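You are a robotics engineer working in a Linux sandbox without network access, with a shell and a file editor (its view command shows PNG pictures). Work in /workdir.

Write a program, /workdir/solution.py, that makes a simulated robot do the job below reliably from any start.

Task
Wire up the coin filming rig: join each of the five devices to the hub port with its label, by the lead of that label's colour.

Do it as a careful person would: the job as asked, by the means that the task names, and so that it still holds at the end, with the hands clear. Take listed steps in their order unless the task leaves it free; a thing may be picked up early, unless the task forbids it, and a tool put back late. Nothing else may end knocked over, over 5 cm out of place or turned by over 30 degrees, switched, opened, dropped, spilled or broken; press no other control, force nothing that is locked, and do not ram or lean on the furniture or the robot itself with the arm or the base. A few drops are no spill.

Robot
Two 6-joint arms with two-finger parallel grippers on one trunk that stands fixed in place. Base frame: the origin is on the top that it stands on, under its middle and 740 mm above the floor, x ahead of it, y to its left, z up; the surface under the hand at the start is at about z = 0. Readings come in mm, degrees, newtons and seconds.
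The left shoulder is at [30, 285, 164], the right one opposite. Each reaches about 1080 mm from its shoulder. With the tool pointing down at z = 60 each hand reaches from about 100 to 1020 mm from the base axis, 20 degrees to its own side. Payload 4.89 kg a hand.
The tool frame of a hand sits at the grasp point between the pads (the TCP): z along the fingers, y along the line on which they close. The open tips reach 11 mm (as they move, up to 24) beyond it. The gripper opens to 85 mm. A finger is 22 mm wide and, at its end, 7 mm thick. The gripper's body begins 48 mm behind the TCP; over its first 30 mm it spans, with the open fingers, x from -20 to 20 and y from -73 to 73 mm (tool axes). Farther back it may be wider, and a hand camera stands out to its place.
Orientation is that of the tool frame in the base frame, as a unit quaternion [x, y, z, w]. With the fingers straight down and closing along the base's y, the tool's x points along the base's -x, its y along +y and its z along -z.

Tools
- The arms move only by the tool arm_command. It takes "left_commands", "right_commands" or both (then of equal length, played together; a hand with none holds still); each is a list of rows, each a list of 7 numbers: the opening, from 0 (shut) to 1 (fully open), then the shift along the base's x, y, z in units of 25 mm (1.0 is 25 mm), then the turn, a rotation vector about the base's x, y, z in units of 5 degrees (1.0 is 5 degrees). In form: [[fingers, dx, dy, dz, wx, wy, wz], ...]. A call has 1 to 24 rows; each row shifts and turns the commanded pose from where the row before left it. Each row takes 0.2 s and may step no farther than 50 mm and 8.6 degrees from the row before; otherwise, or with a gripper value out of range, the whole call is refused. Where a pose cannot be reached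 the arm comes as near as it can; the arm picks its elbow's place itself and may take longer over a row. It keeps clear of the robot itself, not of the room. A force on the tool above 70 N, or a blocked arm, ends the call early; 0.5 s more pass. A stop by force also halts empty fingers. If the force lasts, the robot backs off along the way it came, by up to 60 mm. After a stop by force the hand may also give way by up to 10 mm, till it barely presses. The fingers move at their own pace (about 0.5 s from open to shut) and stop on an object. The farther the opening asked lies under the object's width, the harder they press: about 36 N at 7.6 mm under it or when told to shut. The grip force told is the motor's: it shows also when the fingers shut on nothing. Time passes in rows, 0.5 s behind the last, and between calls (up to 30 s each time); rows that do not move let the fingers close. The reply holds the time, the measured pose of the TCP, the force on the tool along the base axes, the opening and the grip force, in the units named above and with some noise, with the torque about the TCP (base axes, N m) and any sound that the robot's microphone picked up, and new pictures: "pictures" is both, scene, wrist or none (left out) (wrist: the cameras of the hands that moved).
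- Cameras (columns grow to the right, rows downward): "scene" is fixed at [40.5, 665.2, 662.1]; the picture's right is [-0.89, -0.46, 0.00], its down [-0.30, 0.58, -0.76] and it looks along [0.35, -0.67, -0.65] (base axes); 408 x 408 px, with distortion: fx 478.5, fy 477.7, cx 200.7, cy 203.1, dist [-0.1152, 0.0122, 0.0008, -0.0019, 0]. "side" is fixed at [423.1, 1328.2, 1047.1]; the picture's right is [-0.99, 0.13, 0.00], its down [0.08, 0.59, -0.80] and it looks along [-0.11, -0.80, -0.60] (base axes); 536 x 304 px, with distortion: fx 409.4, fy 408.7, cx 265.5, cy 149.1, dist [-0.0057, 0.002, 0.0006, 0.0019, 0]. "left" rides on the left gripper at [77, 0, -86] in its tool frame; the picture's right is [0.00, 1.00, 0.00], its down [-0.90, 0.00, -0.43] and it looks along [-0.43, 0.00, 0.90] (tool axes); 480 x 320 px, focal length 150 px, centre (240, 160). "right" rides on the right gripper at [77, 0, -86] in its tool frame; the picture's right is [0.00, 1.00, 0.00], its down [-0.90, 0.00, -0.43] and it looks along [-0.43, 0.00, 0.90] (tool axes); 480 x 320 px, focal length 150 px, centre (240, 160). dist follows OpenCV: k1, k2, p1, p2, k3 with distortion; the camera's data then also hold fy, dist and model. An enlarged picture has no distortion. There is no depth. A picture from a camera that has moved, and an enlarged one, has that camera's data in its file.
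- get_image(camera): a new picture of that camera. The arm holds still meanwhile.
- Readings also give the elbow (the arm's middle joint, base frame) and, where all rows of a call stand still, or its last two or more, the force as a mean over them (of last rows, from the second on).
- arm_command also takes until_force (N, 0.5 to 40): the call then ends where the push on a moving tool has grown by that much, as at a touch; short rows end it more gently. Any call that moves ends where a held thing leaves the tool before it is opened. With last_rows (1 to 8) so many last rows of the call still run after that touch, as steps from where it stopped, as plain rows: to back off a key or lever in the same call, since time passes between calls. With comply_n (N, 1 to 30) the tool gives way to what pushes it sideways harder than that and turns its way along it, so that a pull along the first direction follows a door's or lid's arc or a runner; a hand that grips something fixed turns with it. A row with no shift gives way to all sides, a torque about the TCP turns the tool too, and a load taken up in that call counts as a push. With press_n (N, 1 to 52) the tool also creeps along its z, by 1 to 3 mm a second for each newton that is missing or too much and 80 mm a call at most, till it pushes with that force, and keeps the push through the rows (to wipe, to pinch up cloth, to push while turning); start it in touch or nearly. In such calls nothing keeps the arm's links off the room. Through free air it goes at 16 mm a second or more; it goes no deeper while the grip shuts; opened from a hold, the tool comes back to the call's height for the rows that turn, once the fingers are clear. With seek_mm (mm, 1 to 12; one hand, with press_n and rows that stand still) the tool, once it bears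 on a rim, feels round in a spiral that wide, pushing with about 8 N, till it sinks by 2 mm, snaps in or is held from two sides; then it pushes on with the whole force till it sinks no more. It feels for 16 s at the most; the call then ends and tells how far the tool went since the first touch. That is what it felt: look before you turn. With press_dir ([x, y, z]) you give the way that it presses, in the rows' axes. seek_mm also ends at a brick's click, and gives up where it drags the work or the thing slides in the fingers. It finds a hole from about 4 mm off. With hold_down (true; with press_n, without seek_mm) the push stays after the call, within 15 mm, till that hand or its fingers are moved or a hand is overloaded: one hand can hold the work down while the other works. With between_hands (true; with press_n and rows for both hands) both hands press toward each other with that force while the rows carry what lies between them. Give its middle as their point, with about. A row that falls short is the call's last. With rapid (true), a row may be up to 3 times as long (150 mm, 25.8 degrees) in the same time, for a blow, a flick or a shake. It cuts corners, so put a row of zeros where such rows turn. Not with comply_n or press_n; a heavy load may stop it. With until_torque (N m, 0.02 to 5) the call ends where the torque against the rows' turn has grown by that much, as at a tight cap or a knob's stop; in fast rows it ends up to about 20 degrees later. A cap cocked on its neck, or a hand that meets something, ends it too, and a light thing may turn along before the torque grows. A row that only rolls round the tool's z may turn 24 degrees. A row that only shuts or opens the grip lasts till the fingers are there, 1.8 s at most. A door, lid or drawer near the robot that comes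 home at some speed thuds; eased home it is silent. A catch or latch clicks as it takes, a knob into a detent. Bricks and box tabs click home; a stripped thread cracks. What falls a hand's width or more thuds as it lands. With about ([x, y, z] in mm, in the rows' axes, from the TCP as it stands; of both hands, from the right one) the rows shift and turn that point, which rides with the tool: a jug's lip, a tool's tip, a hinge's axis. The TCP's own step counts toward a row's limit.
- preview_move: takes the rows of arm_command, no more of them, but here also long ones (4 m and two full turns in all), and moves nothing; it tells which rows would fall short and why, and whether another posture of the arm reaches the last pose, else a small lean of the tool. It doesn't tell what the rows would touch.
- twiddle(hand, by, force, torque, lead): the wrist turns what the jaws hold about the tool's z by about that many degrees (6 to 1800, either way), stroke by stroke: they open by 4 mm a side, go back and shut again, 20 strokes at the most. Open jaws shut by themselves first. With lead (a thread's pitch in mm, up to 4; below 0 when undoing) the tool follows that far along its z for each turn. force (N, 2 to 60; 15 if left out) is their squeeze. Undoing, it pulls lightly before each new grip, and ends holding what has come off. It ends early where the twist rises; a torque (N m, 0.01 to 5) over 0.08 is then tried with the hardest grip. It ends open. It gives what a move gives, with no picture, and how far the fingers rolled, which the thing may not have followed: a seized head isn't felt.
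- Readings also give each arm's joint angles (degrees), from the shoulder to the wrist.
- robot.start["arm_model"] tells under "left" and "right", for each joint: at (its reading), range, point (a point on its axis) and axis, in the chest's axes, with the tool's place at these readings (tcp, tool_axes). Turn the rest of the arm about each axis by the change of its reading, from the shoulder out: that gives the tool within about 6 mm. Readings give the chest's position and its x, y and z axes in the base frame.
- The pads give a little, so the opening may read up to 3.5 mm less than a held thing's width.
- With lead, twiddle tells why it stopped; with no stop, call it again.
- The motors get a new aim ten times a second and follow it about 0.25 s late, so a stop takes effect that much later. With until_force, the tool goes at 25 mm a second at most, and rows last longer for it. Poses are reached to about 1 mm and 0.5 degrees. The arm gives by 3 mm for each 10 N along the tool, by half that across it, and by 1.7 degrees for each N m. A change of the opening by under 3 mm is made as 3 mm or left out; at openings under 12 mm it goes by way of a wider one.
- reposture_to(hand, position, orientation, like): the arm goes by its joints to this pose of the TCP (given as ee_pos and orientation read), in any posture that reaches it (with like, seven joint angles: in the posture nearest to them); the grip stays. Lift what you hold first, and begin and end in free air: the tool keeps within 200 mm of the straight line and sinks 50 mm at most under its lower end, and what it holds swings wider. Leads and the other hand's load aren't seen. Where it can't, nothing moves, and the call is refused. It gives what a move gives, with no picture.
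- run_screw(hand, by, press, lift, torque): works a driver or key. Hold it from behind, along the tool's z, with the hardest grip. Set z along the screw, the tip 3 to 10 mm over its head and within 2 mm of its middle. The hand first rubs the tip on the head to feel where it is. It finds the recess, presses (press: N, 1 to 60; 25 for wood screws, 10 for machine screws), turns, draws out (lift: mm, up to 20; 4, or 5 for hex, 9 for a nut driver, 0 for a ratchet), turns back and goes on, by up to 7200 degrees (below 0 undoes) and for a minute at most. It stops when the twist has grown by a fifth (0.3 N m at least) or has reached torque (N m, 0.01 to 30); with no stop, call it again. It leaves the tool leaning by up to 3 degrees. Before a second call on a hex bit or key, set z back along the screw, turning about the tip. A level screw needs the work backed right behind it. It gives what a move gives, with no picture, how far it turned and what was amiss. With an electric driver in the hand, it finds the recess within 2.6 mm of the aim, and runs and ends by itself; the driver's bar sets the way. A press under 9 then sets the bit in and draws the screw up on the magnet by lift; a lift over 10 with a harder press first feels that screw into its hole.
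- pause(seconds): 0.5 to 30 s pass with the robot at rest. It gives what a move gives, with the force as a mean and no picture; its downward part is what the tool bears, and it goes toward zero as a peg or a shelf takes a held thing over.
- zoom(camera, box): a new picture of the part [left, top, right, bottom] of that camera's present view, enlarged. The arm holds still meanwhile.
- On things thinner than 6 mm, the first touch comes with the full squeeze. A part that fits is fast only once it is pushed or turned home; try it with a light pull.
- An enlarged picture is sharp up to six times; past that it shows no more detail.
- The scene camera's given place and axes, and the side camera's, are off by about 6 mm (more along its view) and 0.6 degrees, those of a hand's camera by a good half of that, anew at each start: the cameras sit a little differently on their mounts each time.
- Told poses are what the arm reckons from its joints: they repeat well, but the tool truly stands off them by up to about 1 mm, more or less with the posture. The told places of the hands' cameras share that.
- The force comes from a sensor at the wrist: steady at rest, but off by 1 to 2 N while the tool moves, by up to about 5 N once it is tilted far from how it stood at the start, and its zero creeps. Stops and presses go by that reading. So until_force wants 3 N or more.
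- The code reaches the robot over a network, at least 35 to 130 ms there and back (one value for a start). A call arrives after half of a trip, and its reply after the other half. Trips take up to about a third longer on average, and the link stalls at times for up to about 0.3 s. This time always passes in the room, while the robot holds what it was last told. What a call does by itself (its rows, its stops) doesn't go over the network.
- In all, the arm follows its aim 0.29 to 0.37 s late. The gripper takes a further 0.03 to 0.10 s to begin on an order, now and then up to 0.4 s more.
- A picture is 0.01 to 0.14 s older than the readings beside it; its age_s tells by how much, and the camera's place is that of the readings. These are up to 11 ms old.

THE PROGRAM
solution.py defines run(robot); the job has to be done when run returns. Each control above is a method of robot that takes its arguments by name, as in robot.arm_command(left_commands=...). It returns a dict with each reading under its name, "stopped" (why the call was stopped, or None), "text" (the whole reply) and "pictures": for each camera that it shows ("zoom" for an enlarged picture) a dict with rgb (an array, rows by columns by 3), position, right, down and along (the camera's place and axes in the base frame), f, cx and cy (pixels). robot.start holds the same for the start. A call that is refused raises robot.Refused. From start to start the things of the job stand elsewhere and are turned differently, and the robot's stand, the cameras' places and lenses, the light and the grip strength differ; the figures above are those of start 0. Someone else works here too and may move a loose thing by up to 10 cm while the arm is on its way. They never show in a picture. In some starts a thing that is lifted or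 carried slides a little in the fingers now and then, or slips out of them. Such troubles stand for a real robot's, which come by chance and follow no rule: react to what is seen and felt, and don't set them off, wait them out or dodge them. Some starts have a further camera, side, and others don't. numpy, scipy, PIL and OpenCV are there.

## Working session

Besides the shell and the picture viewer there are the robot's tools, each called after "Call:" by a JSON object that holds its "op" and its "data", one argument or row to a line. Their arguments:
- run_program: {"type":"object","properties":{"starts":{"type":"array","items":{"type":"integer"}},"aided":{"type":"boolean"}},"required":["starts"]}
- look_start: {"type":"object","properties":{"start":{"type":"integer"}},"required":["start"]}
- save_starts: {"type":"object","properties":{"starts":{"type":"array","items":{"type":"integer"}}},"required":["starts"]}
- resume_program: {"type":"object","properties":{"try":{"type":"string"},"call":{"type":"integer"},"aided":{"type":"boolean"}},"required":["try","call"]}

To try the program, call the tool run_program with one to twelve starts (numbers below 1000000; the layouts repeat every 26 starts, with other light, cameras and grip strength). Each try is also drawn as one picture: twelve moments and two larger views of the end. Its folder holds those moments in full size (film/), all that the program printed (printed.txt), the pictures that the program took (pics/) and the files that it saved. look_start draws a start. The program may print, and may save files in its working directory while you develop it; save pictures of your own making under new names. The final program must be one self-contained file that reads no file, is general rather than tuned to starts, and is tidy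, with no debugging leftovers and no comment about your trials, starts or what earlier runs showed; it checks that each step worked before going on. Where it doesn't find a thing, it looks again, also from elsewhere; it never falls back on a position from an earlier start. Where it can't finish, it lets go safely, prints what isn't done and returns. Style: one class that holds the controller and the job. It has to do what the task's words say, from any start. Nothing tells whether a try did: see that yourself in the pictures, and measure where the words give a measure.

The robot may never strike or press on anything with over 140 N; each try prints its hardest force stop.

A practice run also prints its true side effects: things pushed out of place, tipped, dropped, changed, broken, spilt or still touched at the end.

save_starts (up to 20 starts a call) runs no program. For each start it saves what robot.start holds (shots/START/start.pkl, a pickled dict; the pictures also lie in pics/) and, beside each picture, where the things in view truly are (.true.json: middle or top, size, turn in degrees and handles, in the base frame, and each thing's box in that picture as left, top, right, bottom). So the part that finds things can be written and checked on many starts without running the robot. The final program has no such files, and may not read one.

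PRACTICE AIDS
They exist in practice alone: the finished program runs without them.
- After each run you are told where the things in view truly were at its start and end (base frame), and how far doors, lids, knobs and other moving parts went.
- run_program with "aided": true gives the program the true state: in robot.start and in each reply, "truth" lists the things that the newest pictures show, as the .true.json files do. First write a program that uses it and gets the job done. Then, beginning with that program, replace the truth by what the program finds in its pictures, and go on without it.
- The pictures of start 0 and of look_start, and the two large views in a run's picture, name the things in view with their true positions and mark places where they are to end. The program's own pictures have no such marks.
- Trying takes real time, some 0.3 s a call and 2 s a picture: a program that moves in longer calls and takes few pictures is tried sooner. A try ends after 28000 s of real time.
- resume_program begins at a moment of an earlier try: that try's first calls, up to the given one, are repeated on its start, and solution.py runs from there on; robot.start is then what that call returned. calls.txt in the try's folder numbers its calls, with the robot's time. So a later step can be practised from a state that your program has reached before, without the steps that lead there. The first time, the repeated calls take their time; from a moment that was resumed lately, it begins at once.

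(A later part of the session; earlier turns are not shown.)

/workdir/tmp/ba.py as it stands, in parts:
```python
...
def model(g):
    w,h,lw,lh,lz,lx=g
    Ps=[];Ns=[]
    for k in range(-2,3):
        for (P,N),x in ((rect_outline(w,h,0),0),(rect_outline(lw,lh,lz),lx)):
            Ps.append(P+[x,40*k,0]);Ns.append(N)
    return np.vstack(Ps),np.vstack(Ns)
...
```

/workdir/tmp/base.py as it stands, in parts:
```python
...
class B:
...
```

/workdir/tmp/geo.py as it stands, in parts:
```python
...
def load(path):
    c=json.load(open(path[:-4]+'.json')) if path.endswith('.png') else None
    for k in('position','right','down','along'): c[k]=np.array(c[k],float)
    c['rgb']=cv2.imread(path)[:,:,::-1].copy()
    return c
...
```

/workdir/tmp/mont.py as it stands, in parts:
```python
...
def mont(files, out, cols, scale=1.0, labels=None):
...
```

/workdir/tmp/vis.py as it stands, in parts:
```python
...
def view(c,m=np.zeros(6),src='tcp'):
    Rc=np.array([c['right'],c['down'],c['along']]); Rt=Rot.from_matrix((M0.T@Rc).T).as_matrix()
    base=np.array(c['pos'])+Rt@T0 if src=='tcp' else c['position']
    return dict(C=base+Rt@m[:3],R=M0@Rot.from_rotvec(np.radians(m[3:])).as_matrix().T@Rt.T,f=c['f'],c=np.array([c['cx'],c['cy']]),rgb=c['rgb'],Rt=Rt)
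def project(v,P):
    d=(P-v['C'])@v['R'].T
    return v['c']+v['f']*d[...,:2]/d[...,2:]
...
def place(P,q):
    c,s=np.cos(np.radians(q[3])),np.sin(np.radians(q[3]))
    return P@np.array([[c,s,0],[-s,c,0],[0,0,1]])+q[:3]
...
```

View /workdir/tmp/m1.png

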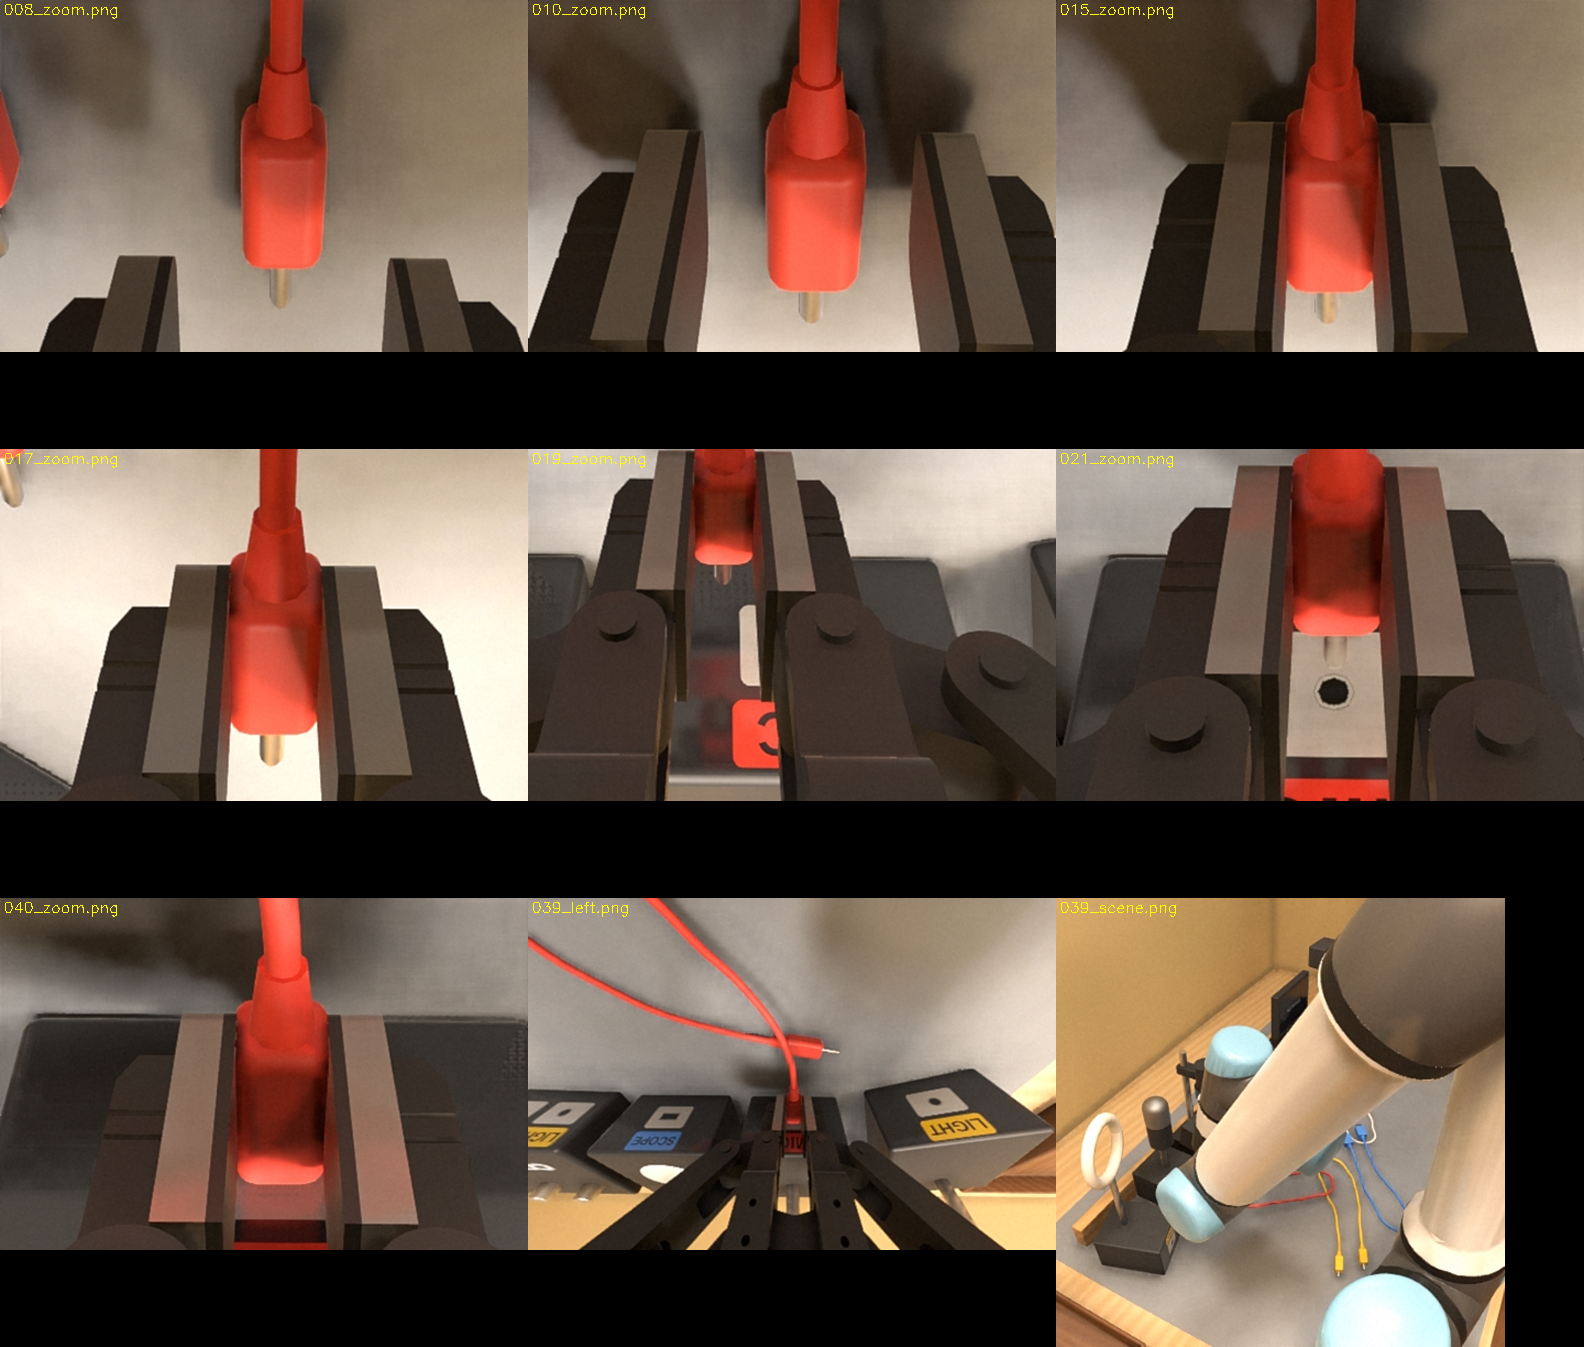

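```bash
cd /workdir; cat > tmp/t1.py <<'E'
import sys,pickle; sys.path.insert(0,'tmp')
from vis import *; from mont import mont
d=pickle.load(open('runs/009_start11/data.pkl','rb'))
for c in d: print(c['hand'],c['tag'],c['box'],c['pos'],c['quat'],c['f'])
mont([c['rgb'][::-1,::-1,::-1].copy() for c in d],'tmp/m1.png',4,0.85)
E
python3 tmp/t1.py
```

```text
left mat [45, 0, 195, 100] [270.5, 285.6, 269.9] [0.0, 1.0, 0.0, -0.001] 480.8
left mat [45, 90, 195, 190] [270.5, 285.6, 269.9] [0.0, 1.0, 0.0, -0.001] 480.8
left mat [165, 0, 315, 100] [270.5, 285.6, 269.9] [0.0, 1.0, 0.0, -0.001] 480.8
left mat [165, 90, 315, 190] [270.5, 285.6, 269.9] [0.0, 1.0, 0.0, -0.001] 480.8
left mat [285, 0, 435, 100] [270.5, 285.6, 269.9] [0.0, 1.0, 0.0, -0.001] 480.8
left mat [285, 90, 435, 190] [270.5, 285.6, 269.9] [0.0, 1.0, 0.0, -0.001] 480.8
right mat [45, 0, 195, 100] [270.3, -285.9, 270.3] [0.001, 1.0, 0.001, -0.001] 480.8
right mat [45, 90, 195, 190] [270.3, -285.9, 270.3] [0.001, 1.0, 0.001, -0.001] 480.8
right mat [165, 0, 315, 100] [270.3, -285.9, 270.3] [0.001, 1.0, 0.001, -0.001] 480.8
right mat [165, 90, 315, 190] [270.3, -285.9, 270.3] [0.001, 1.0, 0.001, -0.001] 480.8
right mat [285, 0, 435, 100] [270.3, -285.9, 270.3] [0.001, 1.0, 0.001, -0.001] 480.8
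right mat [285, 90, 435, 190] [270.3, -285.9, 270.3] [0.001, 1.0, 0.001, -0.001] 480.8
left row [70, 100, 202, 188] [289.6, 285.4, 230.6] [0.0, 0.991, -0.001, 0.131] 546.4
left row [180, 100, 312, 188] [289.6, 285.4, 230.6] [0.0, 0.991, -0.001, 0.131] 546.4
left row [290, 100, 422, 188] [289.6, 285.4, 230.6] [0.0, 0.991, -0.001, 0.131] 546.4
right row [70, 100, 202, 188] [289.6, -286.0, 230.2] [0.001, 0.991, 0.0, 0.13] 546.4
right row [180, 100, 312, 188] [289.6, -286.0, 230.2] [0.001, 0.991, 0.0, 0.13] 546.4
right row [290, 100, 422, 188] [289.6, -286.0, 230.2] [0.001, 0.991, 0.0, 0.13] 546.4
left fingers [186, 160, 294, 232] [289.8, 285.2, 129.7] [0.001, 0.996, 0.0, -0.086] 667.8
right fingers [186, 160, 294, 232] [290.4, -286.4, 129.5] [0.001, 0.996, -0.001, -0.089] 667.8
```

View /workdir/tmp/m1.png

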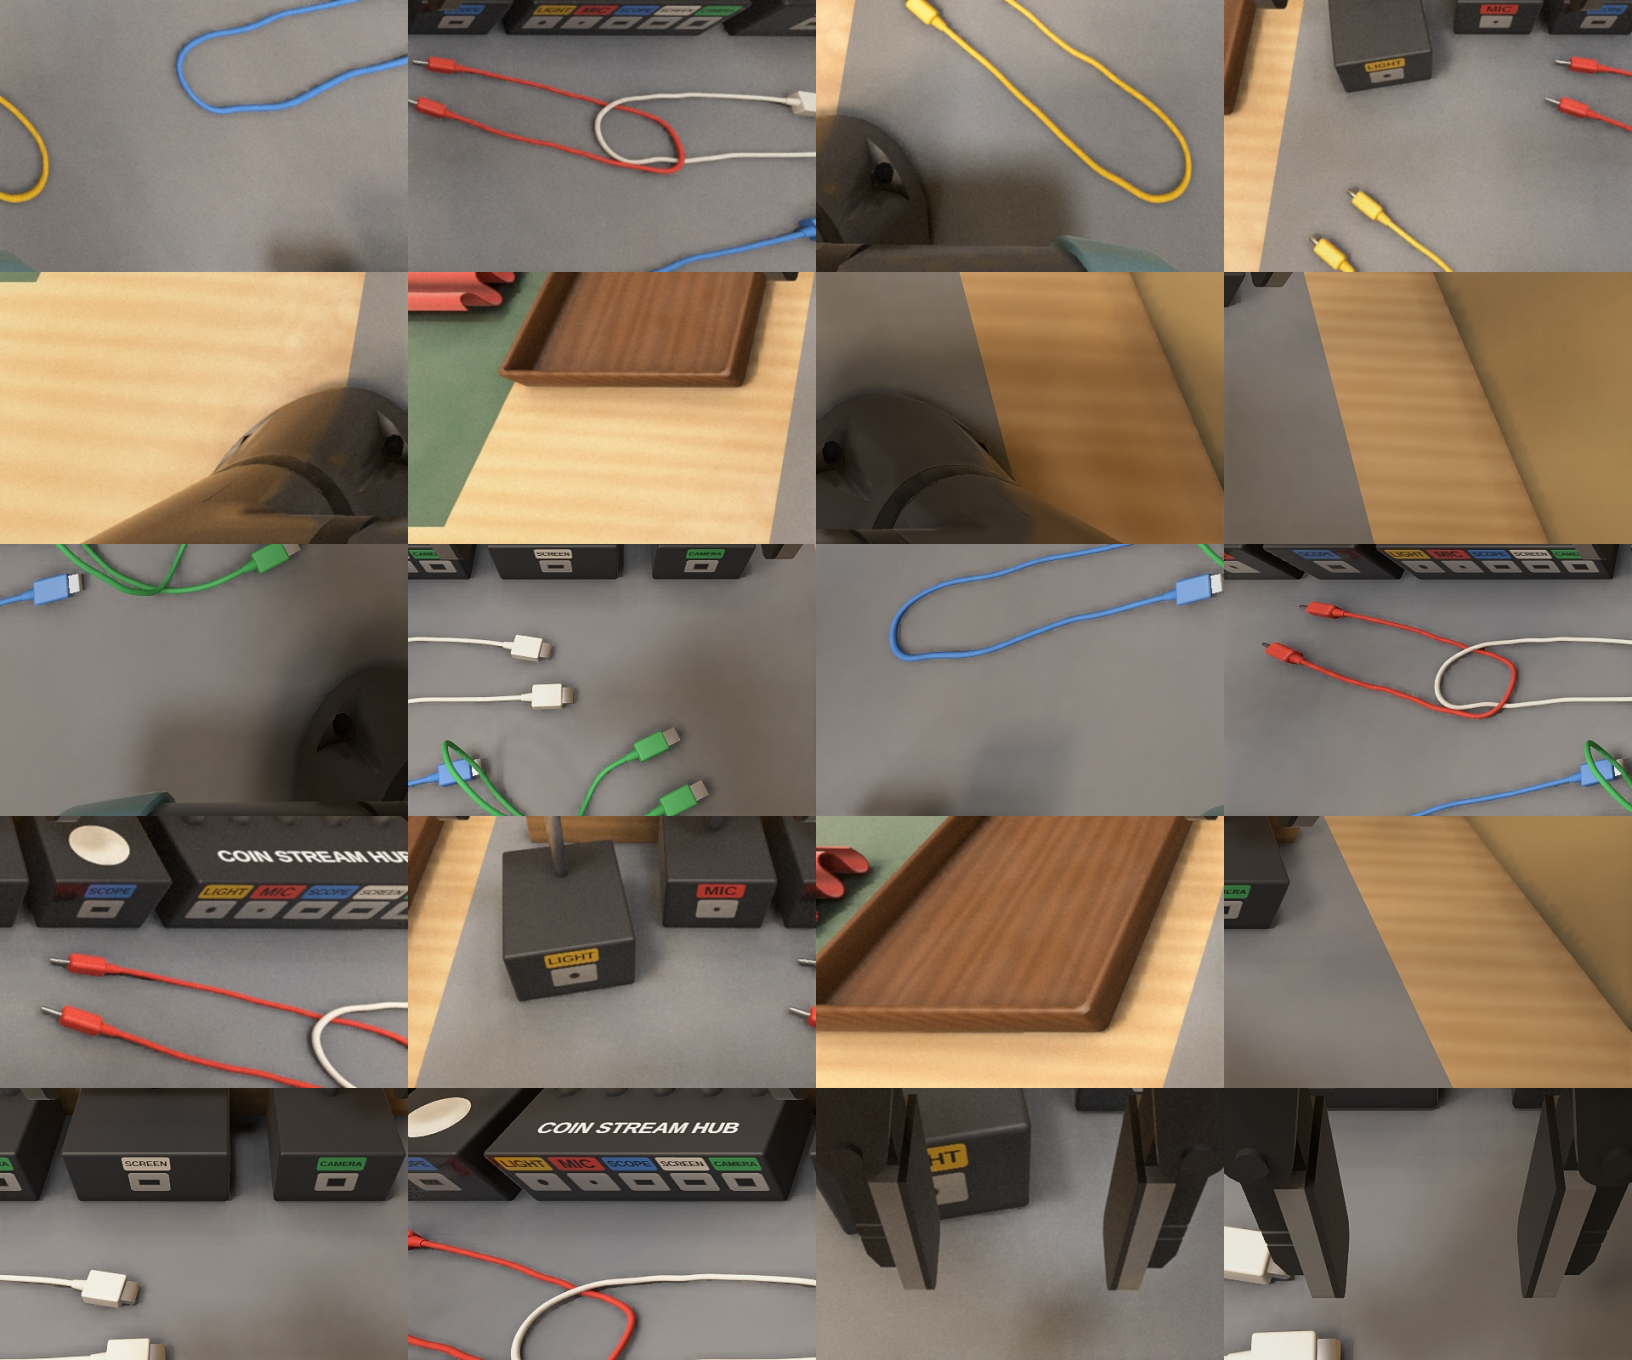

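```bash
cd /workdir; cat > tmp/t1.py <<'E'
import sys,pickle,json,glob; sys.path.insert(0,'tmp')
from vis import *; from mont import mont
np.set_printoptions(suppress=True,precision=2,linewidth=200)
def truth(s):
    T={}
    for f in glob.glob(f'shots/{s}/pics/*.true.json'):
        for t in json.load(open(f))['things']: T[(t['name'],tuple(t['centre']))]=t
    return list(T.values())
if __name__=='__main__':
  S={}; sizes={}
  for s in range(26):
    for t in truth(s):
        if 'size' in t: sizes.setdefault(t['name'],set()).add(tuple(t['size']))
    print(s,sum('plug' in t['name'] for t in truth(s)),end='; ')
  print(sizes)
  for s in range(12):
    d=pickle.load(open(f'runs/009_start{s}/data.pkl','rb'))
    for c in d:
        if c['tag']!='mat': continue
        v=view(c)
        for t in truth(s):
            if 'plug' in t['name']:
                a=np.radians(t['yaw']+90); p=np.array(t['centre'])
                uv=project(v,p)
                if (uv>20).all() and (uv<[460,300]).all():
                    pa=c['rgb'][int(uv[1])-2:int(uv[1])+3,int(uv[0])-2:int(uv[0])+3].reshape(-1,3)
                    S.setdefault(t['name'],[]).append(np.median(pa,0))
        for nm,p in(('wood',[250,600,0]),('wood',[250,560,0]),('woodR',[300,-525,0]),('mat',[330,330,0]),('mat',[200,-150,0]),('mat',[330,-330,0])):
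            uv=project(v,np.array(p,float))
            if (uv>20).all() and (uv<[460,300]).all():
                pa=c['rgb'][int(uv[1])-8:int(uv[1])+8,int(uv[0])-8:int(uv[0])+8].reshape(-1,3)
                S.setdefault(nm,[]).append(np.median(pa,0))
  for k,a in S.items():
    a=np.array(a,np.float32); hsv=cv2.cvtColor(a[None]/255,cv2.COLOR_RGB2HSV)[0]; hsv[:,0]=(hsv[:,0]+30)%360-30
    print(k,len(a),np.median(a,0),'H',np.percentile(hsv[:,0],[0,5,50,95,100]),'S',np.percentile(hsv[:,1],[0,5,50,95,100]),'V',np.percentile(hsv[:,2],[0,5,50,95,100]))
E
cp tmp/t1.py tmp/tr.py; python3 tmp/t1.py
```

```text
0 10; 1 10; 2 10; 3 10; 4 8; 5 10; 6 10; 7 10; 8 10; 9 10; 10 10; 11 10; 12 8; 13 10; 14 10; 15 10; 16 10; 17 9; 18 10; 19 10; 20 10; 21 8; 22 10; 23 10; 24 10; 25 8; {'yellow plug': {(12.0, 12.0, 46.0)}, 'red plug': {(12.0, 12.0, 50.0)}, 'blue plug': {(17.0, 12.0, 45.0)}, 'white plug': {(20.0, 12.0, 45.0)}, 'green plug': {(16.0, 12.0, 49.0)}, 'preview monitor': {(146.0, 100.0, 181.0)}, 'video camera': {(90.0, 100.0, 220.0)}, 'video microscope': {(85.0, 100.0, 210.0)}, 'microphone': {(80.0, 100.0, 192.0)}, 'ring light': {(102.0, 100.0, 251.0)}}
blue plug 40 [104. 156. 211.] H [129.23 207.14 214.53 216.72 217.73] S [0.39 0.39 0.51 0.58 0.6 ] V [0.43 0.67 0.83 0.97 1.  ]
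white plug 34 [239.  228.  203.5] H [ 0.   17.55 36.29 54.   60.  ] S [0.   0.   0.14 0.19 0.25] V [0.84 0.84 0.94 1.   1.  ]
yellow plug 30 [249.5 205.   84. ] H [38.64 38.98 43.46 60.   60.  ] S [0.36 0.39 0.66 0.81 0.85] V [0.6  0.79 0.98 1.   1.  ]
red plug 42 [204.   72.   57.5] H [3.61 4.62 5.85 7.17 9.8 ] S [0.38 0.66 0.72 0.76 0.8 ] V [0.45 0.68 0.8  0.99 1.  ]
mat 48 [138.5 134.  126. ] H [  0.    11.17  27.85 112.22 248.57] S [0.   0.02 0.12 0.2  0.76] V [0.39 0.42 0.55 0.72 0.89]
wood 24 [247.   200.   144.75] H [28.06 28.55 32.51 42.36 47.03] S [0.29 0.32 0.41 0.5  0.51] V [0.78 0.79 0.97 1.   1.  ]
green plug 23 [ 72. 150.  75.] H [106.5  112.34 116.84 125.37 126.75] S [0.31 0.34 0.52 0.56 0.58] V [0.27 0.39 0.59 0.91 0.94]
woodR 12 [175.   131.5   85.25] H [-13.33   9.87  31.9   33.2   33.24] S [0.04 0.27 0.52 0.56 0.57] V [0.45 0.5  0.69 0.73 0.75]
```

```bash
cd /workdir; cat > tmp/ba3.py <<'E'
import sys,pickle; sys.path.insert(0,'tmp')
from vis import *
np.set_printoptions(suppress=True,precision=2,linewidth=200)
exec(open('tmp/ba.py').read().split('OBS={}')[0])
OBS=pickle.load(open('tmp/obs.pkl','rb'))
out={}
for (s,h),obs in OBS.items():
        def res(x,per=False):
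            r=[]
            P,_=model(np.r_[x[9:14],0]/.95); P=P*.95
            for c,ok,tgt,n,_ in obs:
                v=view(c,x[:6],'tcp')
                r.append(np.sum((project(v,place(P[ok],np.r_[x[6:8],26,x[8]]))-tgt[ok])*n[ok],1)+x[14])
            return r if per else np.concatenate(r)
        sol=least_squares(res,np.r_[np.zeros(6),408,-38,-2,30,20,34,14,20.4,0],loss='soft_l1',f_scale=.4)
        x=sol.x; print(s,h,'m',x[:6],'hub',x[6:9],'g',x[9:],'rms',np.std(res(x)).round(3)); out[s,h]=x[:6]
pickle.dump(out,open('tmp/mounts.pkl','wb'))
E
python3 tmp/ba3.py
cat > tmp/t1.py <<'E'
import sys,pickle; sys.path.insert(0,'tmp')
from vis import *; from mont import mont
M=pickle.load(open('tmp/mounts.pkl','rb'))
s=52
d=pickle.load(open(f'runs/010_start{s}/data.pkl','rb'))
cs=[c for c in d if c['tag']=='plug']
T=[(311,240,-19),(167,228,22),(258,-26,-140),(336,-233,-144),(267,-499,168)]
ims=[]
for i,c in enumerate(cs):
    v=view(c,M[s,c['hand']]); x,y,yaw=T[i//2]; a=np.radians(yaw+90)
    e=np.array([np.cos(a),np.sin(a),0]); l=np.array([-e[1],e[0],0])
    for z in(12,6):
        k=7; A,B=np.meshgrid(np.arange(-29,29,1/k),np.arange(-16,16,1/k))
        uv=(project(v,np.array([x,y,z])+A[...,None]*e+B[...,None]*l)-.5).astype(np.float32)
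        im=cv2.remap(c['rgb'][:,:,::-1].copy(),uv[...,0],uv[...,1],cv2.INTER_CUBIC)
        for t in range(-25,26,5): cv2.line(im,((t+29)*k,0),((t+29)*k,10+10*(t==0)),(255,0,255))
        for t in range(-15,16,5): cv2.line(im,(0,(t+16)*k),(10+10*(t==0),(t+16)*k),(255,0,255))
        ims.append(im)
mont(ims,'tmp/m1.png',4,1)
E
python3 tmp/t1.py
```

```text
0 left m [-0.81 -0.65  6.63  0.46 -0.09 -0.41] hub [407.44 -37.65  -2.11] g [30.01 20.36 34.04 14.04 20.41  0.25] rms 0.313
0 right m [-3.84  3.24  3.88  0.34 -0.12 -0.04] hub [408.1  -37.88  -2.18] g [30.03 20.34 34.04 14.03 20.42  0.11] rms 0.291
26 left m [-6.59 -3.65  7.21  0.17  0.07 -0.08] hub [407.79 -37.81  -1.99] g [30.09 20.47 34.11 14.12 20.46  0.15] rms 0.41
26 right m [ 2.2   1.92 -3.87 -0.01 -0.14 -0.27] hub [408.26 -38.07  -1.99] g [30.05 20.43 34.06 14.08 20.52  0.14] rms 0.459
52 left m [-0.31  2.17  1.95 -0.11  0.02 -0.36] hub [407.8  -37.86  -2.12] g [30.05 20.44 34.08 14.12 20.42  0.32] rms 0.214
52 right m [-6.97  0.13  9.93  0.29  0.04  0.55] hub [407.59 -37.66  -2.02] g [30.08 20.49 34.1  14.16 20.46  0.3 ] rms 0.288
78 left m [-6.9  -2.52  3.44  0.24 -0.16  0.05] hub [407.92 -37.3   -2.01] g [30.03 20.46 34.05 14.13 20.45  0.35] rms 0.265
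78 right m [-0.92  0.17 -5.11  0.26 -0.13  0.19] hub [407.82 -37.7   -1.9 ] g [29.98 20.29 34.   13.98 20.41  0.19] rms 0.334
```

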